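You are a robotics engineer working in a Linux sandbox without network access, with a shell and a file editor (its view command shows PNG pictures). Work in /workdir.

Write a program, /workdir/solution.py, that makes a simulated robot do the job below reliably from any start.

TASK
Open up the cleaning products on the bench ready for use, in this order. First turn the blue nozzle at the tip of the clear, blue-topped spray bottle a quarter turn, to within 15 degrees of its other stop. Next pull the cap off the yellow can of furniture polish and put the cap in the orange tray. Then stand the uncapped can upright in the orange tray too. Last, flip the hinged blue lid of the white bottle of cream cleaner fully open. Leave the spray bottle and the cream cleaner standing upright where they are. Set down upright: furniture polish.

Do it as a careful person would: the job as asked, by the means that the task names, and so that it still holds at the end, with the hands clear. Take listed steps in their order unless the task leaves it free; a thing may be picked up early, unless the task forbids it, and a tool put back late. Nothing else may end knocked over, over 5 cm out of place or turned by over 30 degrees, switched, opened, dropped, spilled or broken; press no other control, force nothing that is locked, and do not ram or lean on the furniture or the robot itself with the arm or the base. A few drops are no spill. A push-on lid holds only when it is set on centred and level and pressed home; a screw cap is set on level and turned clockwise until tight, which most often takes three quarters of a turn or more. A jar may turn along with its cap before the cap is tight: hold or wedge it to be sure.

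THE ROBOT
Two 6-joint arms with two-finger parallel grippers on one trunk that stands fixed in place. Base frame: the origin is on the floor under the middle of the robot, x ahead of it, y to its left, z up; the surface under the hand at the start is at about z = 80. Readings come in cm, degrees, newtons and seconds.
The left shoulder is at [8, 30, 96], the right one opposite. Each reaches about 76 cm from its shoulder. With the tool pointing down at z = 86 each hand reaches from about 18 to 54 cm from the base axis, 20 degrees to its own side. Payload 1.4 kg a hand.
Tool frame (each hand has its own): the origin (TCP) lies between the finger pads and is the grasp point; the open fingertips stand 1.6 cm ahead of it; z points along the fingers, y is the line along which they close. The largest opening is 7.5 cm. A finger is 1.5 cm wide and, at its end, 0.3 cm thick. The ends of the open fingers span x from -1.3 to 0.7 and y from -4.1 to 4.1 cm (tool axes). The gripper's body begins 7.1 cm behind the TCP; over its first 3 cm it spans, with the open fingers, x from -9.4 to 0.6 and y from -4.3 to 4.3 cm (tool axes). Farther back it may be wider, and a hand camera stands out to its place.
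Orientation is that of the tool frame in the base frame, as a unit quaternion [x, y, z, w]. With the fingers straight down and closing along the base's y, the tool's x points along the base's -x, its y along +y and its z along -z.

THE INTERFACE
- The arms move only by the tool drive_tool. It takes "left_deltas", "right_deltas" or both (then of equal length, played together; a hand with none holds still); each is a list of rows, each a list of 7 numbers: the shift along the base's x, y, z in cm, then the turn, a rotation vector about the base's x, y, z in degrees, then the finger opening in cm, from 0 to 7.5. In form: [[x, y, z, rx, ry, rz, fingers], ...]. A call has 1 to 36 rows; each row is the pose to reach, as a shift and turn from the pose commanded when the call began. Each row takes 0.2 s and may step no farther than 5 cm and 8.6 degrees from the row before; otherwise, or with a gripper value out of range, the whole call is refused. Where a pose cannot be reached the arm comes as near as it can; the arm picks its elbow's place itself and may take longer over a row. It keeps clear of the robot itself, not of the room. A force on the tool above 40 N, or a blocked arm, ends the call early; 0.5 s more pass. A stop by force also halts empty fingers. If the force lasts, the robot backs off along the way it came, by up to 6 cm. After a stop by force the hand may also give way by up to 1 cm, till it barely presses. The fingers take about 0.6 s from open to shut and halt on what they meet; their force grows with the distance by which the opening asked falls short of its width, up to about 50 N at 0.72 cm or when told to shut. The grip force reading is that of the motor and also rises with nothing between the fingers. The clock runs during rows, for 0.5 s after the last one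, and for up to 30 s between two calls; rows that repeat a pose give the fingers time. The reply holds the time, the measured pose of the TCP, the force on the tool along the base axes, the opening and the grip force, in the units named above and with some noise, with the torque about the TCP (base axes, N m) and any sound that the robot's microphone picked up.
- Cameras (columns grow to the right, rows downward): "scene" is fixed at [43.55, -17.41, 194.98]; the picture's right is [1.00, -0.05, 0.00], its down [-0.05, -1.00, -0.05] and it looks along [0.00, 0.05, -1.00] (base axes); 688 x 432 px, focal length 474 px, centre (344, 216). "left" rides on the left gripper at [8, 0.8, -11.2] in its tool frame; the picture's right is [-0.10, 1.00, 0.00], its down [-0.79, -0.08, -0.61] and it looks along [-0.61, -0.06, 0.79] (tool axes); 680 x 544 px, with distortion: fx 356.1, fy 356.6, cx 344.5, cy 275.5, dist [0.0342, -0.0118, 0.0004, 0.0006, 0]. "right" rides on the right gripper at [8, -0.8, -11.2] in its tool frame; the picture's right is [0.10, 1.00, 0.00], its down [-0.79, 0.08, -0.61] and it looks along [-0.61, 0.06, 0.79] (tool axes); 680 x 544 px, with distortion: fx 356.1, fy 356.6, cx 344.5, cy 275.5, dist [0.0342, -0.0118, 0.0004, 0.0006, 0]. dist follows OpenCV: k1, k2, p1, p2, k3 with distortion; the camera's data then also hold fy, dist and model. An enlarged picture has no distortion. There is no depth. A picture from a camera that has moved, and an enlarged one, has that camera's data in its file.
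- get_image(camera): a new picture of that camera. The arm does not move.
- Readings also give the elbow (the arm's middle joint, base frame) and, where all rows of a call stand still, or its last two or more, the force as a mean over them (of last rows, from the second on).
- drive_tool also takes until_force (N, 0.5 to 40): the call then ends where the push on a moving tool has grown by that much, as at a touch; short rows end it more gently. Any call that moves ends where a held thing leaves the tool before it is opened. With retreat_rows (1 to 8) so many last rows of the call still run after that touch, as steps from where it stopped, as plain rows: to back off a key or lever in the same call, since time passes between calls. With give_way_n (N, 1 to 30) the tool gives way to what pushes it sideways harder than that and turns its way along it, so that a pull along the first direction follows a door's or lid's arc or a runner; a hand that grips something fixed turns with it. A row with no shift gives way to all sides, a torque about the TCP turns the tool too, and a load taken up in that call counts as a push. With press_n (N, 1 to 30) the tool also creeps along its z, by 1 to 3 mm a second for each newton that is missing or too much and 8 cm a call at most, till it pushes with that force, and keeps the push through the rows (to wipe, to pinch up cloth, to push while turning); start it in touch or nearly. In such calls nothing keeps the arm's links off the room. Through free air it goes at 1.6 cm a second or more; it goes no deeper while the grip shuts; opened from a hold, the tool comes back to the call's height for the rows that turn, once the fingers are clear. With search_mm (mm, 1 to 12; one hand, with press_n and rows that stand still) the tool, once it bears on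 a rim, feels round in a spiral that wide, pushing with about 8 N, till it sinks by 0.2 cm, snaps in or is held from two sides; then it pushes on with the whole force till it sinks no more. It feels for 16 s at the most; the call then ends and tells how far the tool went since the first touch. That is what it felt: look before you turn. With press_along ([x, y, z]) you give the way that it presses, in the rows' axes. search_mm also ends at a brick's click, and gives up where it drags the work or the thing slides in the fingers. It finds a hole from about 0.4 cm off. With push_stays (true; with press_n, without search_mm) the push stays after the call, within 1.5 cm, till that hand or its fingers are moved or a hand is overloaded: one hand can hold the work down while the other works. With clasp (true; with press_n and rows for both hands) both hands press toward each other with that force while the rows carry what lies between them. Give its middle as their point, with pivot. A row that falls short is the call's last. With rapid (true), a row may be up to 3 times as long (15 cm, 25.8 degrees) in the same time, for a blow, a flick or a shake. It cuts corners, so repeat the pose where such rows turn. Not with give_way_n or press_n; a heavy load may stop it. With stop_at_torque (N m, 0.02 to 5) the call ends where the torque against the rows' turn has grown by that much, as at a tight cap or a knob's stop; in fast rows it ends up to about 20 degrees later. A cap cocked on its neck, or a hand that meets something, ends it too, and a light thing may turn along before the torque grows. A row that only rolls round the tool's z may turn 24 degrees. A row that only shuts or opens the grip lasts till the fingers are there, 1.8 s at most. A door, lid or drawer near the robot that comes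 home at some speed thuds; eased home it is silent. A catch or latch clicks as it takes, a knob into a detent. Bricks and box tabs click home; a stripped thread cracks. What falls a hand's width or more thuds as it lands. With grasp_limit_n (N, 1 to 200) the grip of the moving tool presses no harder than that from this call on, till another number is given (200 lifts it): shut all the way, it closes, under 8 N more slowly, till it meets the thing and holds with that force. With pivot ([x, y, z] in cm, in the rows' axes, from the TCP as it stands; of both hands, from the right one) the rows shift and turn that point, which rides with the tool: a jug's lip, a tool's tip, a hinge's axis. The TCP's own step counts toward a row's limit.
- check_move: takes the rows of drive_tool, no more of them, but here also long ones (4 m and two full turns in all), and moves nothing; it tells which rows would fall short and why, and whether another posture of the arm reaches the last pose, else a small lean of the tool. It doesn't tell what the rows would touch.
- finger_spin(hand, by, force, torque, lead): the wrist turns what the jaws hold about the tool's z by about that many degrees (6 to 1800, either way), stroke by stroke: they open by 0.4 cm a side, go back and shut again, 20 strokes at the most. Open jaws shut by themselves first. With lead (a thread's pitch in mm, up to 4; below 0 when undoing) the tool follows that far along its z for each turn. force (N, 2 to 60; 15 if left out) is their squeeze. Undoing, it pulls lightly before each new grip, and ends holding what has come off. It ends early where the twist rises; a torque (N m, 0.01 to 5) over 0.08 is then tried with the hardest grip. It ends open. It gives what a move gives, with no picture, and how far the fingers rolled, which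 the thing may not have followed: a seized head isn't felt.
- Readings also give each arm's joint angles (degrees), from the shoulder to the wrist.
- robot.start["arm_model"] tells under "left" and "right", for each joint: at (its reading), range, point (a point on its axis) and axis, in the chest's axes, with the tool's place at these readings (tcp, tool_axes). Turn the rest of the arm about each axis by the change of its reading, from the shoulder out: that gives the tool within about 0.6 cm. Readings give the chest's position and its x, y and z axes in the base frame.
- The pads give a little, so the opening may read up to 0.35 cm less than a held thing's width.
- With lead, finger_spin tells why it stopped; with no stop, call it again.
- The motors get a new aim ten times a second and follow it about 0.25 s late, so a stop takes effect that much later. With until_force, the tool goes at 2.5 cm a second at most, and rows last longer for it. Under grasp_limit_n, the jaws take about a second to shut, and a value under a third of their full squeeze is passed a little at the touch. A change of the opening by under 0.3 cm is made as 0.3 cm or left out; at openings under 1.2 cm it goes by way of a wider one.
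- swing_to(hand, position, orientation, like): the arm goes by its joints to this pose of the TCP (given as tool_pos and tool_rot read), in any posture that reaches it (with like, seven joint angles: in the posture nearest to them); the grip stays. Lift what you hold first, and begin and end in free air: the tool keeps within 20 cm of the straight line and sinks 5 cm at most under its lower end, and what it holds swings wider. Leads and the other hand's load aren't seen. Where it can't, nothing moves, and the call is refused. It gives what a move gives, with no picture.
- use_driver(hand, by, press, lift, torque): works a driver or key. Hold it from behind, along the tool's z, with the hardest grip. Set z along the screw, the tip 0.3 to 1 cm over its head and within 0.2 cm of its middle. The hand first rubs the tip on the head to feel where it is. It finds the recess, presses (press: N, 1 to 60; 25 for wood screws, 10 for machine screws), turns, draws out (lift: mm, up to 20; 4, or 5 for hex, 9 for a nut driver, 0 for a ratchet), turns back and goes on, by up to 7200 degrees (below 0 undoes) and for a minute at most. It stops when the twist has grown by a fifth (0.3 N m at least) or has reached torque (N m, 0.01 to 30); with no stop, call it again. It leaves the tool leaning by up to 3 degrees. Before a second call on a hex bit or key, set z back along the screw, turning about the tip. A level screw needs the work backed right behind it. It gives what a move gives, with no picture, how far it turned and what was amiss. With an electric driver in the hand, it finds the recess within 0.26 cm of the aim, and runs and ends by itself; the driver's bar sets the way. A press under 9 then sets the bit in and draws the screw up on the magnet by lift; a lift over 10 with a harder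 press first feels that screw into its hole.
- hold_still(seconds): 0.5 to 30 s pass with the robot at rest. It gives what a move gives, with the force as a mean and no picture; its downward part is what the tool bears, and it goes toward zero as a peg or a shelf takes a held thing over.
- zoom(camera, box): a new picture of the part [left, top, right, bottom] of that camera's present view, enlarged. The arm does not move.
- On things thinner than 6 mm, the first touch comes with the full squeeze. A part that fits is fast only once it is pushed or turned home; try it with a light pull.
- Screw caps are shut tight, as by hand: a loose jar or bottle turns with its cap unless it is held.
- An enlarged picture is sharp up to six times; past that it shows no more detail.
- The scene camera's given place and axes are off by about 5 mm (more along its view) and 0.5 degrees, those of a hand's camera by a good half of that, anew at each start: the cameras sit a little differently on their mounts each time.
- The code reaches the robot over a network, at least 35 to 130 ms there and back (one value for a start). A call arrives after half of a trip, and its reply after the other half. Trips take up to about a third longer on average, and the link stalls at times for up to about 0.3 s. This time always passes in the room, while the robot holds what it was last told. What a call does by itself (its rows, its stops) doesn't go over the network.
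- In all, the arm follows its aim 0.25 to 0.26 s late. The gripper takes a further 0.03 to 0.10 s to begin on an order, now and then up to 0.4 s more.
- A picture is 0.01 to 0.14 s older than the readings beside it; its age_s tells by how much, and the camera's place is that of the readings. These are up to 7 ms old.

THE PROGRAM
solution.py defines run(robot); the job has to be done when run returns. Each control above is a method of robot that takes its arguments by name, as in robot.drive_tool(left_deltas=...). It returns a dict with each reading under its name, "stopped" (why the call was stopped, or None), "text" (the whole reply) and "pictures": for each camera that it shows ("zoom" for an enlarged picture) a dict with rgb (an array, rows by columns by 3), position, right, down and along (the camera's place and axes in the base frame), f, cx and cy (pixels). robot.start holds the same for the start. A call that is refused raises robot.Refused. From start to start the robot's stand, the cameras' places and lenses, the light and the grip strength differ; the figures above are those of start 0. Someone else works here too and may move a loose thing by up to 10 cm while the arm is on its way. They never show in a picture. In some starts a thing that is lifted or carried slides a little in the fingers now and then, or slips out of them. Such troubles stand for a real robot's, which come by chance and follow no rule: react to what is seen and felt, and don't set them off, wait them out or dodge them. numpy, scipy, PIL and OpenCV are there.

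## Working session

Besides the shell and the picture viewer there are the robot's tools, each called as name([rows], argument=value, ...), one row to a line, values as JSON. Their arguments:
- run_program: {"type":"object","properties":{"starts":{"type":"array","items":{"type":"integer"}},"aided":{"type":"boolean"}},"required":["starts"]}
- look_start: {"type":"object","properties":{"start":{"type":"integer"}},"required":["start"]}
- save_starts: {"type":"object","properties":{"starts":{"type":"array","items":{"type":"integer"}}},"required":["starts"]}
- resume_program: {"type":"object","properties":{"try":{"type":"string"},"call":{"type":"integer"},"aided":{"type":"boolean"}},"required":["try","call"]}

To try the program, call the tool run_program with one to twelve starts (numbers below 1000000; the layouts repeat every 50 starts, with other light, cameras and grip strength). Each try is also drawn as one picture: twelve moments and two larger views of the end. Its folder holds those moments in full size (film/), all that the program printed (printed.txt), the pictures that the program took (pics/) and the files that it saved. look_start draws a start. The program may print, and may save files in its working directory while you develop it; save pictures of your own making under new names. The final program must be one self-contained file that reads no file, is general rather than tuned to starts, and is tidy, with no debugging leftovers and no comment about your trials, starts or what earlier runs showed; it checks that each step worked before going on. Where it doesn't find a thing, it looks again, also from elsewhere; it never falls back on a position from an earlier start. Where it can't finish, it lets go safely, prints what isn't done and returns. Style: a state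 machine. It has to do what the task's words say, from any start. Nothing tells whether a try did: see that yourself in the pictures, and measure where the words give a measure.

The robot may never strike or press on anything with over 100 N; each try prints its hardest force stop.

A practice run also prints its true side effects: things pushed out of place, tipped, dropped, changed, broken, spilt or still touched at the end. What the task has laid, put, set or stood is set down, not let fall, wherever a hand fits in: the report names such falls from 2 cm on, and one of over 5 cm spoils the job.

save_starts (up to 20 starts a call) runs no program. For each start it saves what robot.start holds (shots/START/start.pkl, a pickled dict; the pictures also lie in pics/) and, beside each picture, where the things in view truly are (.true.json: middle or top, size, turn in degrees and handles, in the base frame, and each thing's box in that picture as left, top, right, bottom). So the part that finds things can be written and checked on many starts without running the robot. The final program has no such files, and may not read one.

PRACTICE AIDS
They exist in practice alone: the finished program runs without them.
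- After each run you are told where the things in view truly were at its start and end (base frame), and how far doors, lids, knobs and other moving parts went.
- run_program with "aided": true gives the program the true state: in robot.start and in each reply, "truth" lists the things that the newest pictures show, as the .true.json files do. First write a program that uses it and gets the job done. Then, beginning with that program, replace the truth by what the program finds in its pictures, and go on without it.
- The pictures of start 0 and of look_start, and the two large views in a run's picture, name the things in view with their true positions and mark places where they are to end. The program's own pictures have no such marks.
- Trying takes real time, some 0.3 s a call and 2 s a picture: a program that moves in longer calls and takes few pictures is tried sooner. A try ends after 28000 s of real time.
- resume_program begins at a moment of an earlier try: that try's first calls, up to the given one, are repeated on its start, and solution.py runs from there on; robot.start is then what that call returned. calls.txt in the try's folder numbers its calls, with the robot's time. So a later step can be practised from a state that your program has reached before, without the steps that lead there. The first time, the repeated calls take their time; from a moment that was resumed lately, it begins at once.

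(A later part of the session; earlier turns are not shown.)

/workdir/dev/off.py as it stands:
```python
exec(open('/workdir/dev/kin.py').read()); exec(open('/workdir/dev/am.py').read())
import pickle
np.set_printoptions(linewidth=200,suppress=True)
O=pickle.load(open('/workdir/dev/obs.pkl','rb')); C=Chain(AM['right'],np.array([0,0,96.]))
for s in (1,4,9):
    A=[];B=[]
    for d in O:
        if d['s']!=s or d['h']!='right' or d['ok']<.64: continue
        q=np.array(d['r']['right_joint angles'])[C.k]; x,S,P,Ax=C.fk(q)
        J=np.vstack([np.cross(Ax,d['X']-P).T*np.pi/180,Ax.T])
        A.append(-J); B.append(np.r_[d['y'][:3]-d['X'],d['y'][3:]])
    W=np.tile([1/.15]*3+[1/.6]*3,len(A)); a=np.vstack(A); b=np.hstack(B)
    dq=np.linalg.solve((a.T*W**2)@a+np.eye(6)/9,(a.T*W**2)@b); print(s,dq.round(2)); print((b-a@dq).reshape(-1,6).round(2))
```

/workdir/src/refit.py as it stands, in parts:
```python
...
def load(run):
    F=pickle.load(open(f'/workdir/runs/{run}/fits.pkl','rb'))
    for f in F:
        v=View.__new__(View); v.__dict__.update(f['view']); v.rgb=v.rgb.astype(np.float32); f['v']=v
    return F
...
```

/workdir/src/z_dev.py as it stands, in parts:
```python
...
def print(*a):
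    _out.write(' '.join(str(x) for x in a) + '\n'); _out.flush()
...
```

```bash
cd /workdir; ls runs | tail -20; cat runs/060_start20609/out.txt | head -60; ls runs/060_start20609 runs/060_start20609/pics | head -80; cat src/z_more.py src/z_dev.py
```

```text
057_start781
058_start704
058_start709
058_start727
059_start20100
059_start20201
059_start20302
059_start20403
059_start20504
059_start20609
059_start20727
059_start20831
059_start20914
059_start21022
059_start21136
059_start21240
060_start20100
060_start20609
060_start20831
060_start20914
STATE PREPARE
align True [-0.23 -0.11  0.7 ]
align True [-0.05 -0.36  0.18]
STATE SURVEY
   T noz=[55.0, 0.4, 106.4]/0.0 spr=[55.0, -5.0, 90.7]/0 can=[42.0, 11.0, 89.7]/0 cap=[42.0, 11.0, 99.0]/0 flip=[52.0, -29.0, 101.0]/-0.0 cream=[52.0, -29.0, 90.3]/0 tray=[48.0, 30.0, 82.6]/0
  fit0 SPRAY scene q 0.37 [ 52.87 -33.07 106.33   0.     0.   278.68   0.  ]
  fit1 SPRAY scene q 0.92 [ 55.45   0.81 106.35  -0.01  -0.02  89.54   0.  ]
  fit2 CAPPED_CAN scene q 0.80 [42.24 12.27 98.35  0.06 -0.14 -0.    0.  ]
  fit3 FLIP_TOP scene q 0.96 [ 52.27 -28.81 101.03   0.01  -0.01  -1.95   0.  ]
  fit4 TRAY scene q 0.52 [48.78 30.26 85.26  0.02 -0.11 -0.33  0.  ]
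  fit5 TRAY scene q 0.52 [48.78 30.27 85.26  0.02 -0.11 -0.33  0.  ]
  fit6 TRAY left q 0.99 [48.17 31.54 84.14  4.69  1.6  -3.42  0.  ]
floor max room 4.9 n>3.45 17
STATE NOZZLE
   T
  fit7 SPRAY left q 0.96 [ 55.54  -0.1  105.38   1.48  -2.23  88.26  -0.  ] d [ 0.09 -0.91 -1.02  1.48 -2.23 -1.27 -0.  ]
     cal [-1.2 -0.7 -0.1  1.1 -1.3  1.9] [0.2 0.2] -> [ 55.43   0.8  106.36   0.03  -0.19  89.53  -0.  ]
   T
  read -0.1(0.0)
  plan [22 50  6]
  fit9 SPRAY right q 0.91 [ 54.11   0.87 108.84   7.42  -1.64  88.57  -0.13] d [-1.32  0.07  2.49  7.42 -1.64 -0.96 -0.  ]
     cal [-0.2  1.8  0.3  2.3  0.8 -4.2] [1.  0.5] -> [ 55.36   0.77 106.33   0.57  -0.41  89.43  -0.13]
  plan [22 50  6]
  settle 1 [-0.06  0.06  0.28]
  fit10 SPRAY right q 0.97 [ 55.91   0.72 106.06   0.51  -0.07  89.54  -0.13] d [ 0.54 -0.05 -0.27  0.51 -0.07  0.11  0.  ]
     cal [-0.1  0.6  0.7  3.6  0.8 -4. ] [1.4 0.9] -> [ 55.52   0.71 106.36   0.28   0.44  89.54  -0.13]
  settle 3 [ 0.05 -0.03  0.15]
  fit11 SPRAY right q 0.96 [ 55.43   0.72 106.41   0.35   0.34  89.7   -0.13] d [-0.1   0.01  0.05  0.35  0.34  0.16  0.  ]
     cal [ 0.   0.7  0.7  3.7  1.1 -3.9] [1.4 0.9] -> [ 55.41   0.75 106.42   0.22   0.27  89.54  -0.13]
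  settle 1 [-0.03 -0.01  0.01]
  fit12 SPRAY left q 0.92 [ 55.46   0.78 106.37  -0.03  -0.23  89.95  43.87] d [ 0.05  0.02 -0.03 -0.03 -0.23  0.42  0.  ]
     cal [-1.1 -0.7 -0.1  1.2 -1.3  1.9] [0.2 0.2] -> [ 55.45   0.77 106.38  -0.02  -0.12  89.98  43.87]
   T noz=[55.0, 0.4, 106.4]/44.9
  read 44.9(44.9)
  plan [22 50  6]
  fit14 SPRAY right q 0.92 [ 55.32   0.46 106.58   0.61   0.2   89.52  44.92] d [-0.14 -0.31  0.2   0.61  0.2  -0.46  0.  ]
     cal [-0.1  0.6  0.9  3.6  1.  -4.2] [1.4 1. ] -> [ 55.32   0.47 106.5    0.37   0.19  89.63  44.92]
  plan [22 54 10]
  settle 2 [-0.06 -0.1   0.23]
  fit15 SPRAY right q 0.97 [ 55.55   0.81 106.31   0.12   0.27  90.    44.92] d [ 0.24  0.35 -0.19  0.12  0.27  0.37 -0.  ]
     cal [-0.2  0.6  0.6  4.   0.8 -4.3] [1.4 1. ] -> [ 55.5    0.78 106.39   0.14   0.4   90.11  44.92]
  settle 1 [-0.19 -0.02 -0.05]
  fit16 SPRAY right q 0.98 [ 55.36   0.9  106.41   0.15   0.36  90.35  44.92] d [-0.14  0.12  0.02  0.15  0.36  0.24 -0.  ]
     cal [-0.5  0.6  0.6  3.9  0.4 -4.6] [1.3 1.1] -> [ 55.37   0.87 106.42   0.26   0.35  90.57  44.92]
  settle 5 [ 0.13 -0.   -0.05]
  fit17 SPRAY left q 0.94 [ 55.42   0.85 106.39   0.04  -0.07  90.4   88.92] d [ 0.05 -0.02 -0.01  0.04 -0.07 -0.18 -0.  ]
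     cal [-1.2 -0.7 -0.1  1.2 -1.3  2. ] [0.3 0.2] -> [ 55.42   0.86 106.4    0.02  -0.05  90.4   88.92]
   T noz=[54.9, 0.4, 106.4]/87.0
  read 87.1(87.0)
STATE SURVEY
   T
  fit19 SPRAY scene q 0.91 [ 55.37   0.88 106.31  -0.01  -0.06  90.3   87.06]
  fit20 CAPPED_CAN scene q 0.80 [42.24 12.29 98.34  0.06 -0.14 -0.    0.  ]
  fit21 FLIP_TOP scene q 0.95 [ 52.27 -28.82 101.04   0.01  -0.02  -1.93   0.  ]
  fit22 TRAY scene q 0.52 [48.78 30.27 85.26  0.02 -0.11 -0.33  0.  ]
  fit23 TRAY scene q 0.52 [48.78 30.26 85.26  0.02 -0.1  -0.32  0.  ]
  fit24 TRAY scene q 0.52 [48.78 30.27 85.26  0.02 -0.11 -0.33  0.  ]
  fit25 TRAY scene q 0.53 [48.78 30.27 85.26  0.02 -0.11 -0.33  0.  ]
  fit26 TRAY left q 0.99 [47.2  31.75 83.67  2.8   2.55 -1.46  0.  ]
STATE UNCAP
runs/060_start20609:
calls.txt
film
film.png
fit00.jpg
fit01.jpg
fit02.jpg
fit03.jpg
fit04.jpg
fit05.jpg
fit06.jpg
fit07.jpg
fit09.jpg
fit10.jpg
fit100.jpg
fit101.jpg
fit102.jpg
fit103.jpg
fit104.jpg
fit105.jpg
fit106.jpg
fit107.jpg
fit108.jpg
fit109.jpg
fit11.jpg
fit110.jpg
fit111.jpg
fit112.jpg
fit113.jpg
fit114.jpg
fit115.jpg
fit116.jpg
fit117.jpg
fit118.jpg
fit119.jpg
fit12.jpg
fit120.jpg
fit121.jpg
fit122.jpg
fit123.jpg
fit124.jpg
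fit125.jpg
fit126.jpg
fit127.jpg
fit128.jpg
fit129.jpg
fit130.jpg
fit131.jpg
fit132.jpg
fit133.jpg
fit134.jpg
fit135.jpg
fit136.jpg
fit137.jpg
fit138.jpg
fit139.jpg
fit14.jpg
fit140.jpg
fit141.jpg
fit142.jpg
fit143.jpg
fit144.jpg
fit145.jpg
fit146.jpg
fit147.jpg
fit148.jpg
fit149.jpg
fit15.jpg
fit150.jpg
fit151.jpg
fit152.jpg
fit153.jpg
fit154.jpg
fit155.jpg
fit156.jpg
fit157.jpg
fit158.jpg
fit159.jpg
fit16.jpg
fit160.jpg

_map = Bench.map_tray
def map_tray(self, view, state):
    _map(self, view, state)
    pickle.dump((dict(view.__dict__), state), open('tray.pkl', 'wb'))
    print('floor max room', self.floor[:, 3].max().round(1), 'n>3.45', (self.floor[:, 3] > 3.45).sum())
Bench.map_tray = map_tray

# dev only
import pickle, builtins
np.set_printoptions(suppress=True, linewidth=200)
DEV = dict(log=[], truth={}, fits=[])
_out = open('out.txt', 'w')
def print(*a):
    _out.write(' '.join(str(x) for x in a) + '\n'); _out.flush()
def _note(r):
    for t in r.get('truth', []): DEV['truth'][t['name']] = t
def tr(fresh=True):
    if 'rig' not in DEV: return
    rig = DEV['rig']
    if 'truth' not in rig.robot.start: return
    if fresh: rig.picture('scene')
    T = DEV['truth']
    old = DEV.get('shown', {}); DEV['shown'] = {n: str(T[n].get('centre')) + str(T[n].get('now')) for n in T}
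    print('   T', *[f"{s}={T[n].get('centre')}/{T[n].get('now', T[n].get('tilt'))}" for s, n in (('noz', 'blue nozzle'), ('trig', 'blue trigger'), ('spr', 'blue-topped spray bottle'), ('can', 'furniture polish can'), ('cap', 'lid'), ('flip', 'cream cleaner flip lid'), ('cream', 'cream cleaner'), ('tray', 'plastic tray')) if n in T and s != 'trig' and DEV['shown'][n] != old.get(n)])
def watch(arm, thing):
    arm.look(thing.place[None], 5); tr(False)
_pic = Rig.picture
def picture(self, camera, box=None):
    DEV['rig'] = self
    v = _pic(self, camera, box); _note(self.readings); DEV['n'] = DEV.get('n', 0) + 1; v.camera = camera; v.n = DEV['n']
    return v
Rig.picture = picture
_fit = Shape.fit
def fit(self, view, guesses, radius, spread, prior=None):
    outs = _fit(self, view, guesses, radius, spread, prior); out = outs[0]
    name = [k for k, v in globals().items() if v is self][0]
    k = len(DEV['fits'])
    DEV['fits'].append(dict(name=name, prior=prior, view=dict(view.__dict__, rgb=view.rgb.astype(np.float16)), guesses=guesses, radius=radius, spread=spread, out=out, truth=dict(DEV['truth'])))
    print(f'  fit{k}', name, view.camera, 'q %.2f' % out[1], out[0].round(2), *([] if prior is None else ['d', (out[0] - prior).round(2)]))
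    im = view.rgb.clip(0, 255).astype(np.uint8); a, b, t, n = self.contour(view, out[0]); P = self.points(out[0])
    for u in view.pixel(P[a] + t * (P[b] - P[a])): cv2.circle(im, (int(u[0] * 16 - 8), int(u[1] * 16 - 8)), 16, (0, 255, 0), -1, cv2.LINE_AA, 4)
    cv2.imwrite(f'fit{k:02d}.jpg', im[..., ::-1])
    return outs
Shape.fit = fit
_refine = NOZZLE_ALONE.refine
def refine(view, state, prior, spread):
    if state[6] == 0:
        tr(); DEV['fits'].append(dict(name='NOZZLE_ALONE', prior=prior, view=dict(view.__dict__, rgb=view.rgb.astype(np.float16)), spread=spread, truth=dict(DEV['truth'])))
    return _refine(view, state, prior, spread)
NOZZLE_ALONE.refine = refine
_cal = Arm.calibrate
def calibrate(self, thing, state, covariance):
    o = _cal(self, thing, state, covariance); print('     cal', self.offset.round(1), self.shift.round(1), '->', o.round(2)); return o
Arm.calibrate = calibrate
_settle = Arm.settle
def settle(self, position, axes, *a, **k):
    n = DEV.get('calls', 0); _settle(self, position, axes, *a, **k); print('  settle', DEV['calls'] - n, (self.pose()[0] - position).round(2))
Arm.settle = settle
def _wrap(cls, name, show, truth=False):
    f = getattr(cls, name)
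    def g(self, *a, **k):
        r = f(self, *a, **k); print(' ', name, show(self, r, *a))
        if truth: tr()
        return r
    setattr(cls, name, g)
_wrap(Nozzle, 'read', lambda s, r: f"{s.angle:.1f}({DEV['truth'].get('blue nozzle', {}).get('now')})")
_wrap(Nozzle, 'plan', lambda s, r: np.round(r, 1))
_wrap(Polish, 'plan_pull', lambda s, r: [round(bearing(g[1][:, 2])) for g in r])
_wrap(Polish, 'plan_landing', lambda s, r, *a: r)
_wrap(Polish, 'check_hold', lambda s, r, arm: arm.held.state.round(1), True)
_wrap(Polish, 'sinkage', lambda s, r, arm: round(r, 1))
_wrap(Polish, 'release', lambda s, r, arm: '', True)
_wrap(Lid, 'look', lambda s, r: round(r, 1), True)
_drive = Rig.drive
def drive(self, commands, **o):
    DEV['calls'] = DEV.get('calls', 0) + 1; DEV['rig'] = self
    try: _drive(self, commands, **o)
    finally:
        t = self.readings['text']
        for a in commands:
            L = np.linalg.norm(a.nominal.pose(a.command)[0] - a.read_pose()[0])
            if L > 2.9 and a.held: print('  LEAD', a.side, round(L, 2))
        for w in ('sound', 'heard', 'click', 'thud', 'short'):
            if self.readings['stopped']: print('  STOPPED', self.readings['stopped']); break
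            if w in t: print('  SAID', [l for l in t.split('\n') if w in l]); break
Rig.drive = drive
_uncap = Polish.uncap
def uncap(self):
    DEV['pull'] = 0
    _uncap(self)
Polish.uncap = uncap
_drive2 = Rig.drive
def drive2(self, commands, **o):
    try: _drive2(self, commands, **o)
    finally:
        if len(commands) == 2:
            l, r = self.arms
            print('  PULL', DEV['pull'] + 4, 'dz %.2f' % (l.pose()[0][2] - r.pose()[0][2]), 'F', l.reading('contact_force'), r.reading('contact_force'), 'lead', [round(float(np.linalg.norm(a.nominal.pose(a.command)[0] - a.read_pose()[0])), 2) for a in (l, r)], 'M', l.reading('moment'), 'w', l.reading('gripper_width'), l.reading('grip_force')); DEV['pull'] += 1
Rig.drive = drive2
def _state(name, label):
    f = getattr(Job, name)
    def g(self):
        print('STATE', label); tr(); return f(self)
    setattr(Job, name, g)
for _n, _l in dict(prepare='PREPARE', survey='SURVEY', turn_nozzle='NOZZLE', uncap='UNCAP', stow_cap='STOW_CAP', stow_can='STOW_CAN', flip_lid='LID', make_room='MAKE_ROOM', unload='UNLOAD', recover='RECOVER', give_up='GIVE_UP').items(): _state(_n, _l)
_align = Arm.align_camera
def align(self): _align(self); print('align', bool(self.mount.any()), self.mount.round(2))
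Arm.align_camera = align
def save():
    pickle.dump(DEV['fits'], open('fits.pkl', 'wb'))
_run = run
def run(robot):
    try: _run(robot)
    except Exception:
        import traceback; print(traceback.format_exc())
    save()
```

View /workdir/runs/060_start20609/fit04.jpg

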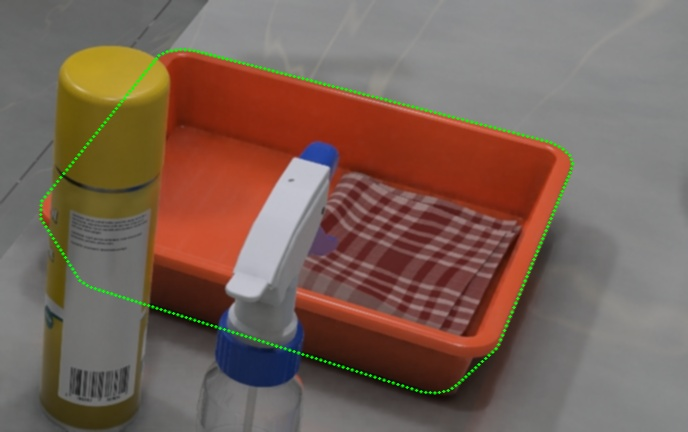

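```bash
cd /workdir/src; cat b_vis.py c_things.py; cat off.py refit.py t38.py
```

```text
# ---------------------------------------------------------------- pictures

def colour_gains(rgb):
    """Factors that take out a camera's colour cast, given that most of the room is grey."""
    pixels = rgb.reshape(-1, 3).astype(np.float32)
    grey = np.median(pixels[np.ptp(pixels, axis=1) < 0.45 * pixels.max(1)], axis=0)
    return grey.mean() / grey


class View:
    """A picture with its camera's place, and the solids known to stand in front of things."""

    def __init__(self, picture, gains=1.0):
        self.rgb = cv2.GaussianBlur(picture['rgb'].astype(np.float32) * gains, (0, 0), 1.0)
        self.axes = np.array([picture['right'], picture['down'], picture['along']], float)
        self.origin = np.array(picture['position'], float)
        self.focal = np.array([picture['f'], picture.get('fy', picture['f'])], float)
        self.centre = np.array([picture['cx'], picture['cy']], float)
        self.size = np.array(self.rgb.shape[1::-1], float)
        self.screens = []

    def carry(self, old, new):
        """Move the camera along with a frame that goes from one pose to another."""
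        change = new[1] @ old[1].T
        self.origin = new[0] + change @ (self.origin - old[0])
        self.axes = self.axes @ change.T
        return self

    def pixel(self, points):
        local = (np.asarray(points) - self.origin) @ self.axes.T
        return self.centre + self.focal * local[..., :2] / np.maximum(local[..., 2:], 1.0)

    def ray(self, pixels):
        flat = (np.asarray(pixels, float) - self.centre) / self.focal
        return np.concatenate([flat, np.ones(flat.shape[:-1] + (1,))], -1) @ self.axes

    def depth(self, point):
        return (point - self.origin) @ self.axes[2]

    def scale(self, point):
        return self.focal[0] / self.depth(point)

    def at_height(self, pixels, z):
        rays = self.ray(pixels)
        return self.origin + rays * (z - self.origin[2]) / rays[..., 2:]

    def box(self, points, spare):
        """Zoom box that shows these points, with so many cm to spare around them."""
        pixels = self.pixel(points)
        low, high = pixels.min(0), pixels.max(0)
        half = (high - low) / 2 + spare * self.scale(np.mean(points, 0))
        half = self.size * np.clip((half / self.size).max(), 1 / 12, 1 / 2)
        middle = np.clip((low + high) / 2, half, self.size - half)
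        return [int(edge) for edge in (*(middle - half), *(middle + half))]

    def shows(self, points):
        """The share of the box around these points that lies in the picture."""
        pixels = self.pixel(points)
        return np.prod(np.ptp(np.clip(pixels, 0, self.size), axis=0) / np.ptp(pixels, axis=0))

    def tint(self, colour):
        """How strongly each pixel shows a colour, and where it does so clearly."""
        r, g, b = self.rgb.transpose(2, 0, 1)
        if colour == 'blue':
            score = b - g
            return score, (score > 0.16 * b + 4) & (b > 1.15 * r)
        if colour == 'yellow':
            score = 1.5 * np.maximum(np.minimum(g, r) - b - 0.24 * np.abs(r - b), 0)
            return score, (score > 0.16 * r + 4) & (g < 1.05 * r)
        score = r - (g + b) / 2
        return score, (score > 0.42 * r + 6) & (g < 0.56 * r)

    def sample(self, colour, points):
        """Whether the picture shows a colour at each of these points."""
        pixels = np.clip(self.pixel(points), 0, self.size - 1).astype(int)
        return self.tint(colour)[1][pixels[..., 1], pixels[..., 0]]


def patches(mask, least):
    """Pixel coordinates of each connected patch of a mask, largest first."""
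    _, labels, stats, _ = cv2.connectedComponentsWithStats(mask.astype(np.uint8))
    order = 1 + np.argsort(-stats[1:, cv2.CC_STAT_AREA])
    return [np.argwhere(labels == k)[:, ::-1] + 0.5 for k in order if stats[k, cv2.CC_STAT_AREA] >= least]


def pierces(solid, eye, points, reach):
    """Which sight lines meet a convex solid before reach times their way to the points."""
    planes = ConvexHull(solid).equations
    slopes = (points - eye) @ planes[:, :3].T
    shares = -(planes[:, :3] @ eye + planes[:, 3]) / np.where(np.abs(slopes) < 1e-9, 1e-9, slopes)
    enter = np.where(slopes < 0, shares, -np.inf).max(1)
    leave = np.where(slopes < 0, np.inf, shares).min(1)
    return (enter < leave) & (leave > 0) & (enter < reach)


def find_edges(layers, pixels, normals, span):
    """Offset along each normal to where the first layer falls or the others change, and that edge's strength."""
    steps = np.arange(-span - 3, span + 4, dtype=np.float32)
    probes = (pixels[:, None] - 0.5 + normals[:, None] * steps[:, None]).astype(np.float32)
    profile = cv2.remap(layers, probes[..., 0], probes[..., 1], cv2.INTER_LINEAR, borderMode=cv2.BORDER_REPLICATE)
    change, steps = profile[:, :-2] - profile[:, 2:], steps[1:-1]
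    drop = np.maximum(change[..., 0], 0) + np.linalg.norm(change[..., 1:], axis=2)
    near = (drop * np.exp(-0.5 * (steps / span) ** 2))[:, 2:-2].argmax(1)[:, None] + np.arange(5)
    weights = np.take_along_axis(drop, near, 1) ** 2 + 1e-6
    return (weights * steps[near]).sum(1) / weights.sum(1), np.sqrt(weights.max(1))


class Shape:
    """A thing's coloured convex parts and the uncoloured ones that may cover them.

    A state is (x, y, z, lean about x, lean about y, yaw, angle of the moving part).
    """

    def __init__(self, colour, parts, covers=(), moving=(), hinge=((0, 0, 0), (0, 0, 1)),
                 seams=(), solid=None, plain=0.0, habit=0.0, reach=0.5, enough=0.6):
        self.colour, self.parts, self.covers, self.moving = colour, list(parts), list(covers), list(moving)
        self.pivot, self.axis = np.array(hinge, float)
        self.seams = seams      # the parts whose outline also shows where they lie before another
        self.solid = solid      # how many of the parts are of solid colour, if not all
        self.plain = plain      # how much edges of any colour count
        self.habit = habit      # how much a degree of yaw counts against a fit, where little shows which way it faces
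        self.reach = reach      # how far from the outline edges are first looked for
        self.enough = enough    # the share of the outline that has to fit

    @staticmethod
    def axes(state):
        return turn([state[3], state[4], 0]) @ turn([0, 0, state[5]])

    def placed(self, state):
        """The parts and the covers in the base frame."""
        axes, swing = self.axes(state), turn(self.axis * state[6])
        parts = [(part - self.pivot) @ swing.T + self.pivot for part in self.moving] + self.parts
        return [p @ axes.T + state[:3] for p in parts], [c @ axes.T + state[:3] for c in self.covers]

    def points(self, state):
        return np.vstack(self.placed(state)[0])

    def contour(self, view, state):
        """Samples of the visible outline: the two vertices each lies between, its share, its normal."""
        parts, covers = self.placed(state)
        samples, base = [], 0
        for k, part in enumerate(parts):
            corners = view.pixel(part)
            a = ConvexHull(corners).vertices
            b = np.roll(a, -1)
            sides = corners[b] - corners[a]
            lengths = np.linalg.norm(sides, axis=1)
            ends = np.r_[0, np.cumsum(lengths)]
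            along = np.arange(2, ends[-1], max(4, ends[-1] / 300))
            i = np.searchsorted(ends, along) - 1
            shares = ((along - ends[i]) / lengths[i])[:, None]
            normals = sides[i, ::-1] * [1, -1] / lengths[i, None]
            spots = part[a[i]] + shares * (part[b[i]] - part[a[i]])
            pixels, outward = view.pixel(spots), 0.08 * normals @ view.axes[:2]
            seen = ((pixels > 4) & (pixels < view.size - 4)).all(1)
            for other in parts[:k] + parts[k + 1:]:
                seen &= ~pierces(other, view.origin, spots + outward, 1 if k in self.seams else np.inf)
            for other in covers + view.screens:
                seen &= ~pierces(other, view.origin, spots - outward, 1)
            samples.append(np.c_[base + a[i], base + b[i], shares, normals][seen])
            base += len(part)
        samples = np.vstack(samples)
        return samples[:, 0].astype(int), samples[:, 1].astype(int), samples[:, 2:3], samples[:, 3:]

    def search(self, view, guesses, radius):
        """Slide each guess's silhouette over its colour; the match, the state there and the guess, best first."""
        shrink = min(1.0, 10 / view.scale(guesses[0][:3]))
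        mask = view.tint(self.colour)[1].astype(np.float32)
        image = cv2.resize(mask, None, fx=shrink, fy=shrink, interpolation=cv2.INTER_AREA)
        found = []
        for guess in guesses:
            outlines = [view.pixel(part) * shrink for part in self.placed(guess)[0][:self.solid]]
            low, high = np.floor(np.vstack(outlines).min(0)) - 6, np.ceil(np.vstack(outlines).max(0)) + 6
            inside = np.zeros((high - low).astype(int)[::-1], np.uint8)
            for outline in outlines:
                cv2.fillConvexPoly(inside, cv2.convexHull(((outline - low - 0.5) * 16).astype(np.int32)), 1, shift=4)
            rim = cv2.dilate(inside, np.ones((9, 9))) - inside
            pattern = (inside / inside.sum() - 0.8 * rim / rim.sum()).astype(np.float32)
            pad = max(pattern.shape)
            match = cv2.matchTemplate(np.pad(image, pad), pattern, cv2.TM_CCORR)
            shifts = (np.indices(match.shape)[::-1].transpose(1, 2, 0) - pad - low) / shrink
            match = match - 0.15 * (shifts ** 2).sum(2) / (radius * view.scale(guess[:3])) ** 2
            best = np.unravel_index(match.argmax(), match.shape)
            place = view.origin + view.ray(view.pixel(guess[:3]) + shifts[best]) * view.depth(guess[:3])
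            found.append((match[best], np.r_[place, guess[3:]], guess))
        return sorted(found, key=lambda item: -item[0])

    def refine(self, view, state, prior, spread):
        """Pull the outline onto the picture's edges: the state, the share that fits, its covariance."""
        stiffness = np.diag(1 / np.asarray(spread, float) ** 2)
        layers = np.dstack([view.tint(self.colour)[0], self.plain * view.rgb]).astype(np.float32)
        for reach in np.geomspace(self.reach, 0.09, 7):
            a, b, shares, normals = self.contour(view, state)
            if len(a) < 20 or view.depth(state[:3]) < 6:
                return state, 0.0, None

            def pixels(trial):
                points = self.points(trial)
                return view.pixel(points[a] + shares * (points[b] - points[a]))

            now, span = pixels(state), max(3, int(reach * view.scale(state[:3])))
            offsets, strength = find_edges(layers, now, normals, span)
            trust = np.minimum(1, strength / max(4.0, np.median(strength))) ** 2
            slope = np.array([((pixels(state + e) - now) * normals).sum(1) * 100 for e in np.eye(7) * 0.01]).T
            step = np.zeros(7)
            for width in (1, 0.6, 0.4, 0.3, 0.25):
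                weights = trust / (1 + ((offsets - slope @ step) / (width * span)) ** 2) ** 2 / span ** 2
                information = slope.T @ (slope * weights[:, None]) + stiffness
                step = np.linalg.solve(information, slope.T @ (weights * offsets) + stiffness @ (prior - state))
            state = state + step
        misses = (offsets - slope @ step) / max(1.2, 0.05 * view.scale(state[:3]))
        return state, np.mean(np.exp(-0.5 * misses ** 2) * (trust > 0.1)), np.linalg.inv(information)

    def fit(self, view, guesses, radius, spread, prior=None):
        """The fits that grow out of these guesses, best first; spread is the doubt about the prior, or each guess."""
        found = self.search(view, guesses, radius)[:14 if prior is None else 4]
        starts = [(state, guess if prior is None else prior) for _, state, guess in found]
        if prior is not None or len(guesses) == 1:
            middle = guesses[0] if prior is None else prior
            shifts = np.vstack([np.zeros(3), ring(self.reach, 0, 6 * (prior is None)) @ view.axes])
            starts += [(middle + np.r_[shift, np.zeros(4)], middle) for shift in shifts]
        return sorted((self.refine(view, *start, spread) for start in starts),
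                      key=lambda fit: self.habit * abs(fit[0][5]) - fit[1])


# ---------------------------------------------------------------- the things

SPRAY_AXIS = np.array([-5.4, 0, 0])
CAN_RADIUS = 2.85
LID_HINGE, LID_GRIP = np.array([[2.0, 0, -0.3], [-0.2, 0, 0.45]])

NOZZLE = np.vstack([rounded(0.75, 0.75, 0.47, -0.9), rounded(0.63, 0.63, 0.43, 0.83), rounded(0.56, 0.56, 0.38, 0.91),
                    block((-0.67, 0.67), (-0.35, 0.35), [0.79]),
                    block((-0.35, 0.35), (-0.67, 0.67), [0.79])])[:, [2, 0, 1]]
SPRAY = Shape(
    'blue', moving=[NOZZLE], hinge=((0, 0, 0), (-1, 0, 0)), enough=0.5,
    parts=[slab([(-1.14, -1.24), (-0.19, -2.66), (-0.81, -3.79), (-2.34, -3.1), (-2.38, -2.0)], 0.52),
           slab([(-0.19, -2.66), (1.0, -3.81), (-0.02, -4.35), (-0.81, -3.79)], 0.52),
           slab([(1.0, -3.81), (1.96, -4.73), (1.45, -5.39), (-0.02, -4.35)], 0.52),
           slab([(1.96, -4.73), (3.98, -6.1), (3.74, -6.51), (1.45, -5.39)], 0.52),
           lathe((1.7, -6.46), (1.7, -4.79), (1.58, -4.64)) + SPRAY_AXIS],
    covers=[slab([(-0.88, 0.8), (-0.88, -1.3), (-2.4, -2.05), (-4.2, -2.9), (-7, -2.7), (-8.3, -0.8), (-4, 0.85)], 1.0),
            lathe((1.6, -4.66), (1.35, -2.8)) + SPRAY_AXIS])
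NOZZLE_ALONE = Shape('blue', [], moving=[NOZZLE], hinge=((0, 0, 0), (-1, 0, 0)), reach=0.2)
CAP_RIM, WALL_RIM = np.array([[2.76, 0, 2.18], [2.78, 0, -2.98]])
CAP_SHELL = lathe((2.84, -2.63), CAP_RIM[::2], (2.68, 2.45), (2.4, 2.55), (1.2, 2.6))
CAN_WALL = lathe((2.78, -18.4), WALL_RIM[::2])
CAPPED_CAN = Shape('yellow', [CAP_SHELL, CAN_WALL], seams=(0, 1), solid=1, plain=0.6, reach=1.3, enough=0.55)
CAN_HEAD = [lathe((2.72, -2.9), (2.3, -1.85), (1.5, -0.8)), lathe((1.53, -0.8), (1.53, -0.5)),
            lathe((0.78, -0.5), (0.75, 0.7))]
OPEN_CAN = Shape('yellow', [CAN_WALL, *CAN_HEAD], seams=(0, 1, 2, 3), plain=0.7, reach=0.7, enough=0.45)
CAP = Shape('yellow', [CAP_SHELL], plain=0.2, enough=0.5)
FLIP_TOP = Shape('blue', [lathe((2.0, -1.93), (2.0, -0.5))], hinge=(LID_HINGE, (0, 1, 0)), seams=(1,), habit=0.001,
                 covers=[lathe((1.75, -1.95), (1.8, -4))], plain=0.5, enough=0.55,
                 moving=[lathe((1.98, -0.45), (1.98, 0.28), (1.92, 0.41), (1.78, 0.47)),
                         block((-2.35, -1.7), (-0.73, 0.73), (-0.33, -0.06))])
TRAY = Shape('orange', reach=4.5, parts=[np.vstack([rounded(13.5, 11.3, 2.2, 0), rounded(13.5, 11.3, 2.2, -0.6),
                                                    rounded(11.7, 9.5, 2, -5.2)])])
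TRAY_END = np.vstack([block((12.2, 13.6), (-11.3, 11.3), [0.4]), block([11.5], (-9.5, 9.5), [-5])])
TRAY_SIDE = np.vstack([block((-13.5, 13.5), (10, 11.4), [0.4]), block((-11.7, 11.7), [9.3], [-5])])
TRAY_WALLS = [wall * [side, side, 1] for wall in (TRAY_END, TRAY_SIDE) for side in (-1, 1)]

SPRAY_BULK = np.vstack([beads((-5.4, 0, -23, 4), (-5.4, 0, -16, 4), (-5.4, 0, -10, 2.2), (-5.4, 0, -3, 1.7)),
                        beads((-10, 0, -0.8, 0.8), (-7, 0, -0.7, 1.3), (-1.9, 0, -0.2, 1.1), (0, 0, 0, 0.9)),
                        beads((-1.4, 0, -2.7, 1), (1.7, 0, -5.05, 0.6), (3.8, 0, -6.3, 0.5))])
CAN_BULK = beads((0, 0, -17, CAN_RADIUS), (0, 0, -2.3, CAN_RADIUS))
CAP_BULK = np.vstack([beads((0, 0, 0, CAN_RADIUS)), np.c_[ring(1.85, 1.6, 8), np.ones(8)]])
CREAM_BULK = np.vstack([beads((0, y, -19, 2.4), (0, y, -7, 2.4), (0, 0, -1.3, 2)) for y in (-1.7, 1.7)])
TRAY_BULK = np.vstack([beads(*[(*corner, 0.8) for corner in np.vstack([wall, wall[:1]])])
                       for wall in (rounded(12.8, 10.6, 2, -0.8)[::2], rounded(12.2, 10, 2, -3)[::2])])


def standing(height, yaws=(0,)):
    return [np.array([0, 0, BENCH + height, 0, 0, yaw, 0], float) for yaw in yaws]


def leaning(height, lean, headings):
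    return [np.r_[0, 0, BENCH + height, lean * turn([0, 0, heading])[:, 1], 0] for heading in headings]


def tumbled(height):
    return standing(height) + leaning(height, 28, range(0, 360, 45)) + leaning(height, 60, range(0, 360, 45))


def stands(state):
    return np.linalg.norm(state[3:5]) < 30


class Thing:
    """What is known of one thing: its shape, the room it takes and where it was last seen."""

    def __init__(self, name, shape, bulk, patch, stances, yaw=0.01, weight=0.0, wobble=1.0):
        self.name, self.shape, self.bulk, self.weight = name, shape, bulk, weight
        self.patch = patch                       # least and greatest area of its colour in a picture, in cm2
        self.stances = stances                   # lists of states worth trying when looking for it, standing ones first
        self.yaw = yaw                           # how far its yaw may be from the nearest of those
        self.wobble = wobble                     # how many times less sure its lean is than that of other things
        self.height = stances[0][0][2] - BENCH   # of its origin, when it stands
        self.state = self.anchor = None
        self.lost = True

    @property
    def place(self):
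        return self.state[:3].copy()

    @property
    def axes(self):
        return Shape.axes(self.state)

    @property
    def stands(self):
        return stands(self.state)

    def spheres(self, state=None):
        state = self.state if state is None else state
        return moved(self.bulk, state[:3], Shape.axes(state))

    def guesses(self, stances, view, pixel):
        """A state for each of these stances, with the middle of its colour at this pixel."""
        stances = [np.r_[stance[:6], 0 if self.state is None else self.state[6]] for stance in stances]
        middles = [self.shape.points(stance).mean(0) for stance in stances]
        return [stance + np.r_[view.at_height(pixel, middle[2]) - middle, np.zeros(4)]
                for stance, middle in zip(stances, middles)]

    def put(self, state, doubt=0.3):
        """Take it to stand on the bench here; sightings from now on calibrate the arms against that."""
        self.state = np.r_[state[:2], BENCH + self.height, 0, 0, state[5:]]
        self.anchor = (*self.state[:6], doubt, doubt, 0.25, 0.3, 0.3, 5 * doubt)
import pickle,sys
for f in ('a_geo','b_vis','c_things','d_arm','e_bench','f_job'): exec(open(f'/workdir/src/{f}.py').read())
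np.set_printoptions(suppress=True, linewidth=200)
class Fake:
    def __init__(s,n=0): s.start=pickle.load(open(f'/workdir/shots/{n}/start.pkl','rb'))
def world(dx,dy,n=0):
    rig=Rig(Fake(n)); b=Bench(rig)
    for t,(x,y,yaw) in zip(b.things,((60,-9.6,90),(47,1,0),(57,-39,0),(53,20,0))): t.put(np.array([x+dx,y+dy,0,0,0,yaw,0.]))
    return rig,b
exec(open('/workdir/src/off.py').read())
import os
def load(run):
    F=pickle.load(open(f'/workdir/runs/{run}/fits.pkl','rb'))
    for f in F:
        v=View.__new__(View); v.__dict__.update(f['view']); v.rgb=v.rgb.astype(np.float32); f['v']=v
    return F
def overlay(shape,view,state,name):
    im = view.rgb.clip(0,255).astype(np.uint8); a, b, t, n = shape.contour(view, state); P = shape.points(state)
    for u in view.pixel(P[a] + t * (P[b] - P[a])): cv2.circle(im, (int(u[0] * 16 - 8), int(u[1] * 16 - 8)), 14, (0, 255, 0), -1, cv2.LINE_AA, 4)
    cv2.imwrite(name, im[..., ::-1])
if __name__=='__main__':
    F=load(sys.argv[1])
    for j,k in enumerate(map(int,sys.argv[2:])):
        f=F[k]; sh=globals()[f['name']]; o=sh.fit(f['v'],f['guesses'],f['radius'],f['spread'],f.get("prior"))[0]
        print(k,f['name'],'q %.2f -> %.2f'%(f['out'][1],o[1]),f['out'][0].round(2),o[0].round(2), None if o[2] is None else np.sqrt(np.diag(o[2])).round(2)); overlay(sh,f['v'],o[0],f'/workdir/pics/r{j}.png')
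exec(open('/workdir/src/off.py').read())
import glob
ims=[]
for d in sys.argv[1:]:
    vd,state=pickle.load(open(f'/workdir/runs/{d}/tray.pkl','rb')); view=View.__new__(View); view.__dict__.update(vd)
    grid = block(np.arange(-11.5, 11.6, 0.25), np.arange(-9.25, 9.3, 0.25), [-4.9]).reshape(93, 75, 3)
    pixels = view.pixel(grid @ Shape.axes(state).T + state[:3]).astype(np.float32) - 0.5
    floor = cv2.remap(view.rgb, pixels[..., 0], pixels[..., 1], cv2.INTER_LINEAR, borderMode=cv2.BORDER_REFLECT)
    green = floor[..., 1]
    pattern = cv2.blur(np.abs(green - cv2.GaussianBlur(green, (0, 0), 2)), (5, 5)) / np.median(floor[..., 0])
    covered = cv2.morphologyEx((pattern > 0.02).astype(np.uint8), cv2.MORPH_OPEN, np.ones((13, 13)), borderType=cv2.BORDER_CONSTANT, borderValue=0)
    g=lambda a: np.dstack([a]*3).clip(0,255).astype(np.uint8)
    ims.append(np.hstack([floor.clip(0,255).astype(np.uint8)[...,::-1],g(pattern*4000),g(covered*255.)]))
cv2.imwrite('/workdir/pics/floor.png',cv2.resize(np.vstack([np.hstack(ims[:2]),np.hstack(ims[2:])]),None,fx=2.4,fy=2.4,interpolation=cv2.INTER_NEAREST))
```

View /workdir/runs/060_start20609/fit06.jpg

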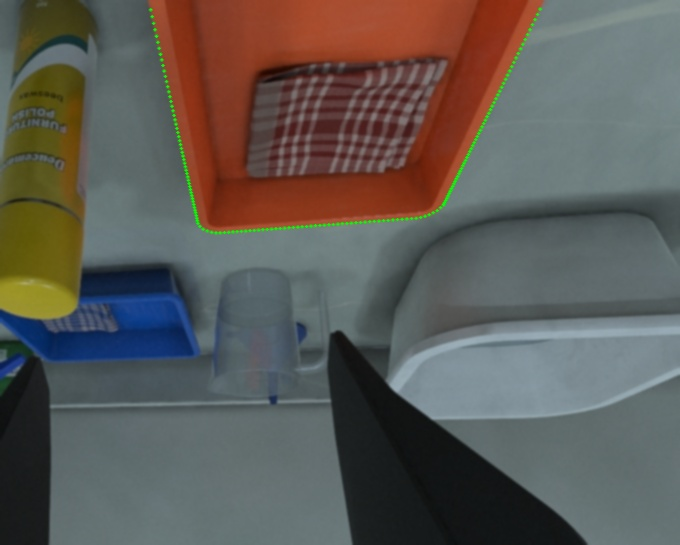

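```bash
cd /workdir; python3 - <<'E'
import pickle,numpy as np
for n in range(50):
    s=pickle.load(open(f'shots/{n}/start.pkl','rb'));p=s['pictures']['scene']
    print(n,np.round(p['position']),np.round(p['along'],2),round(p['f']))
E
grep -h "TRAY scene" runs/05[0-9]*/out.txt | awk '{print $5}' | sort | uniq -c | head -50
```

```text
0 [ 44. -17. 195.] [ 0.    0.05 -1.  ] 474
1 [ 32.  -8. 194.] [ 0.21 -0.02 -0.98] 552
2 [ 42. -16. 230.] [-0.02  0.07 -1.  ] 594
3 [ 47.  29. 191.] [-0.   -0.4  -0.92] 438
4 [ 61.  25. 190.] [-0.18 -0.34 -0.92] 465
5 [ 40. -41. 188.] [ 0.08  0.34 -0.94] 551
6 [ 46.   1. 196.] [ 0.04 -0.16 -0.99] 388
7 [ 35. -27. 228.] [ 0.04  0.17 -0.98] 594
8 [ 32.   9. 194.] [ 0.17 -0.21 -0.96] 376
9 [ 20. -19. 190.] [ 0.27  0.19 -0.94] 581
10 [ 11.  -4. 190.] [ 0.4  -0.06 -0.91] 519
11 [ 23.  19. 189.] [ 0.28 -0.35 -0.89] 385
12 [ 43. -17. 229.] [-0.02  0.08 -1.  ] 594
13 [ 20.  -0. 191.] [ 0.34 -0.1  -0.93] 470
14 [ 27.  22. 193.] [ 0.15 -0.29 -0.95] 384
15 [ 13.  16. 188.] [ 0.35 -0.29 -0.89] 396
16 [ 24.  17. 190.] [ 0.26 -0.32 -0.91] 377
17 [ 24. -28. 190.] [ 0.22  0.24 -0.95] 568
18 [ 32. -20. 192.] [ 0.22  0.13 -0.97] 528
19 [ 48. -28. 189.] [-0.11  0.26 -0.96] 452
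20 [ 40.   2. 196.] [ 0.05 -0.16 -0.99] 385
21 [ 30. -26. 191.] [ 0.23  0.16 -0.96] 537
22 [ 48. -28. 191.] [-0.08  0.23 -0.97] 437
23 [ 37.  27. 191.] [ 0.14 -0.38 -0.91] 403
24 [ 76.   5. 189.] [-0.33 -0.16 -0.93] 514
25 [  5. -13. 225.] [ 0.34  0.03 -0.94] 594
26 [ 13.   3. 188.] [ 0.42 -0.16 -0.89] 450
27 [ 74. -20. 188.] [-0.31  0.15 -0.94] 505
28 [ 27.   6. 193.] [ 0.25 -0.17 -0.95] 396
29 [ 43.  27. 192.] [-0.01 -0.38 -0.92] 440
30 [ 34.  -5. 195.] [ 0.17 -0.1  -0.98] 404
31 [ 51.  18. 194.] [-0.03 -0.23 -0.97] 457
32 [ 35.   7. 194.] [ 0.15 -0.19 -0.97] 375
33 [  5.   5. 225.] [ 0.33 -0.1  -0.94] 594
34 [ 46. -19. 193.] [-0.07  0.11 -0.99] 397
35 [ 24.   1. 192.] [ 0.28 -0.11 -0.95] 439
36 [ 33.  -2. 195.] [ 0.13 -0.08 -0.99] 402
37 [ 38. -10. 230.] [ 0.    0.03 -1.  ] 594
38 [ 13.   3. 188.] [ 0.42 -0.14 -0.9 ] 463
39 [ 23.   7. 229.] [ 0.18 -0.11 -0.98] 585
40 [ 65.  -2. 194.] [-0.18 -0.09 -0.98] 547
41 [ 30. -29. 190.] [ 0.2   0.24 -0.95] 560
42 [ 14.   2. 189.] [ 0.41 -0.13 -0.9 ] 466
43 [ 50.  -0. 195.] [-0.07 -0.1  -0.99] 487
44 [ 49. -24. 192.] [-0.03  0.17 -0.98] 456
45 [ 13. -14. 189.] [ 0.42  0.1  -0.9 ] 594
46 [ 15.  -4. 227.] [ 0.25 -0.01 -0.97] 594
47 [ 41. -25. 190.] [-0.02  0.24 -0.97] 486
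48 [ 54. -34. 188.] [-0.09  0.3  -0.95] 461
49 [ 41. -26. 190.] [-0.02  0.26 -0.96] 500
      1 0.37
      3 0.52
      1 0.53
      2 0.54
      1 0.56
      1 0.59
      1 0.61
      1 0.62
      3 0.63
      8 0.64
      5 0.66
      3 0.70
      2 0.73
      1 0.74
      2 0.75
      2 0.76
      2 0.80
      1 0.82
      2 0.83
      4 0.84
      3 0.86
      2 0.87
      2 0.88
      2 0.90
      2 0.92
      7 0.94
     11 0.96
      4 0.97
     10 0.98
     37 0.99
```

```bash
cd /workdir; python3 - <<'E'
import glob,json,numpy as np,os
seen=set()
for d in sorted(glob.glob('runs/*')):
    s=d.split('start')[1]
    if s in seen: continue
    fs=sorted(glob.glob(d+'/pics/*scene*.json'))
    fs=[f for f in fs if 'true' not in f]
    if not fs: continue
    seen.add(s)
    p=json.load(open(fs[0]))
    print(s,np.round(p['position']),np.round(p['along'],2),round(p['f']), end=' | ' if len(seen)%2 else '\n')
E
```

```text
1 [ 32.  -8. 194.] [ 0.21 -0.02 -0.98] 552 | 3 [ 47.  29. 191.] [-0.   -0.4  -0.92] 438
0 [ 44. -17. 195.] [ 0.    0.05 -1.  ] 474 | 2 [ 42. -16. 230.] [-0.02  0.07 -1.  ] 594
9 [ 20. -19. 190.] [ 0.27  0.19 -0.94] 581 | 4 [ 61.  25. 190.] [-0.18 -0.34 -0.92] 465
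27 [ 74. -20. 188.] [-0.31  0.15 -0.94] 505 | 109 [ 53. -23. 190.] [-0.16  0.2  -0.97] 434
250 [ 47.  28. 190.] [-0.07 -0.42 -0.9 ] 443 | 103 [ 25.  10. 192.] [ 0.26 -0.21 -0.94] 389
305 [ 10.   1. 189.] [ 0.4  -0.12 -0.91] 472 | 316 [ 44. -36. 190.] [ 0.09  0.26 -0.96] 526
337 [ 47. -10. 195.] [-0.11  0.01 -0.99] 564 | 348 [ 53. -12. 194.] [-0.09  0.04 -0.99] 462
359 [ 88. -15. 178.] [-0.58  0.13 -0.81] 594 | 381 [ 49.  35. 190.] [-0.02 -0.37 -0.93] 391
409 [ 76. -28. 220.] [-0.31  0.2  -0.93] 594 | 505 [ 21.  -0. 192.] [ 0.28 -0.12 -0.95] 432
511 [ 66.  12. 193.] [-0.19 -0.26 -0.95] 474 | 517 [ 21. -31. 226.] [ 0.16  0.19 -0.97] 594
523 [ 24.   3. 192.] [ 0.28 -0.14 -0.95] 420 | 529 [ 26.  -2. 194.] [ 0.22 -0.07 -0.97] 460
531 [ 32.  11. 193.] [ 0.21 -0.22 -0.95] 431 | 547 [ 37. -31. 188.] [ 0.05  0.32 -0.95] 496
552 [ 44. -24. 192.] [-0.03  0.17 -0.98] 454 | 1000 [ 25.  20. 190.] [ 0.23 -0.34 -0.91] 379
2031 [ 39.   9. 195.] [ 0.11 -0.17 -0.98] 383 | 5003 [ 57.  31. 190.] [-0.1  -0.37 -0.93] 419
6009 [ 38. -14. 193.] [ 0.03  0.11 -0.99] 473 | 3001 [ 45. -36. 190.] [ 0.07  0.27 -0.96] 529
4029 [ 28.  -5. 230.] [ 0.14 -0.01 -0.99] 594 | 7000 [  3.   8. 224.] [ 0.35 -0.14 -0.93] 594
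8004 [ 24. -20. 191.] [ 0.29  0.16 -0.94] 594 | 9002 [ 40. -26. 192.] [-0.01  0.2  -0.98] 486
606 [ 11.  -1. 225.] [ 0.32 -0.07 -0.94] 594 | 612 [ 55. -26. 190.] [-0.18  0.19 -0.96] 430
618 [ 66.  -3. 194.] [-0.21 -0.09 -0.97] 594 | 624 [ 34.   4. 195.] [ 0.11 -0.14 -0.98] 375
630 [ 27.  19. 190.] [ 0.22 -0.34 -0.92] 369 | 636 [ 14. -10. 190.] [ 0.39  0.05 -0.92] 594
642 [ 58. -19. 193.] [-0.12  0.09 -0.99] 422 | 649 [ 90. -26. 172.] [-0.6   0.24 -0.76] 577
657 [ 35. -27. 228.] [ 0.04  0.16 -0.99] 594 | 664 [ 34.  19. 229.] [ 0.04 -0.17 -0.98] 555
677 [ 40.  28. 192.] [ 0.1  -0.33 -0.94] 373 | 683 [ 52.  27. 191.] [-0.09 -0.36 -0.93] 455
1101 [ 26.  16. 191.] [ 0.24 -0.31 -0.92] 375 | 1207 [ 43. -24. 192.] [-0.02  0.17 -0.98] 456
1313 [ 32.  20. 192.] [ 0.17 -0.32 -0.93] 386 | 1419 [ 22. -24. 189.] [ 0.24  0.24 -0.94] 547
1525 [ 49.  -2. 196.] [-0.05 -0.12 -0.99] 474 | 1631 [ 39.   3. 195.] [ 0.1  -0.11 -0.99] 382
1737 [ 49. -26. 191.] [-0.09  0.21 -0.97] 422 | 1843 [ 30. -32. 189.] [ 0.21  0.28 -0.94] 561
1949 [ 37. -29. 189.] [ 0.05  0.29 -0.96] 491 | 2054 [ 72.  -1. 191.] [-0.29 -0.11 -0.95] 550
2160 [ 52.   5. 195.] [-0.08 -0.18 -0.98] 469 | 2266 [ 24.  -4. 193.] [ 0.3  -0.08 -0.95] 478
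10003 [ 22. -17. 190.] [ 0.35  0.13 -0.93] 586 | 11005 [  7.  -5. 188.] [ 0.44 -0.04 -0.89] 552
12001 [ 25.  16. 190.] [ 0.25 -0.32 -0.92] 377 | 13009 [ 51. -42. 221.] [-0.09  0.32 -0.94] 594
6020 [ 49.   2. 195.] [-0.05 -0.15 -0.99] 452 | 700 [ 17.  -6. 192.] [ 0.33 -0.04 -0.94] 537
701 [ 22. -10. 192.] [ 0.35  0.   -0.94] 594 | 702 [ 48. -32. 189.] [-0.08  0.27 -0.96] 453
703 [ 59. -30. 190.] [-0.13  0.23 -0.97] 426 | 704 [ 28. -19. 192.] [ 0.23  0.14 -0.96] 594
709 [ 38. -25. 190.] [ 0.04  0.25 -0.97] 492 | 716 [ 30.  -6. 194.] [ 0.24 -0.06 -0.97] 477
727 [ 19.   1. 190.] [ 0.37 -0.06 -0.93] 511 | 728 [  4.  -2. 223.] [ 0.38 -0.03 -0.92] 594
734 [ 48. -34. 188.] [-0.08  0.3  -0.95] 470 | 747 [ 94. -36. 163.] [-0.65  0.35 -0.67] 591
777 [ 22.   4. 191.] [ 0.32 -0.1  -0.94] 459 | 781 [ 29.  11. 193.] [ 0.25 -0.21 -0.94] 443
20100 [ 23.   7. 193.] [ 0.24 -0.21 -0.95] 381 | 20201 [ 38. -30. 192.] [ 0.14  0.18 -0.97] 524
20302 [ 40. -47. 221.] [-0.01  0.33 -0.94] 594 | 20403 [ 27.   8. 193.] [ 0.24 -0.19 -0.95] 389
20504 [ 24.   6. 229.] [ 0.17 -0.11 -0.98] 582 | 20609 [ 70. -66. 151.] [-0.39  0.74 -0.55] 549
20727 [ 55.  -8. 194.] [-0.07  0.01 -1.  ] 530 | 20831 [ 56.  18. 194.] [-0.08 -0.23 -0.97] 419
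20914 [ 25.  25. 192.] [ 0.17 -0.31 -0.93] 384 | 21022 [ 56. -41. 222.] [-0.14  0.28 -0.95] 594
21136 [ 26.  -3. 194.] [ 0.22 -0.05 -0.97] 480 | 21240 [ 64. -18. 192.] [-0.18  0.07 -0.98] 485
```

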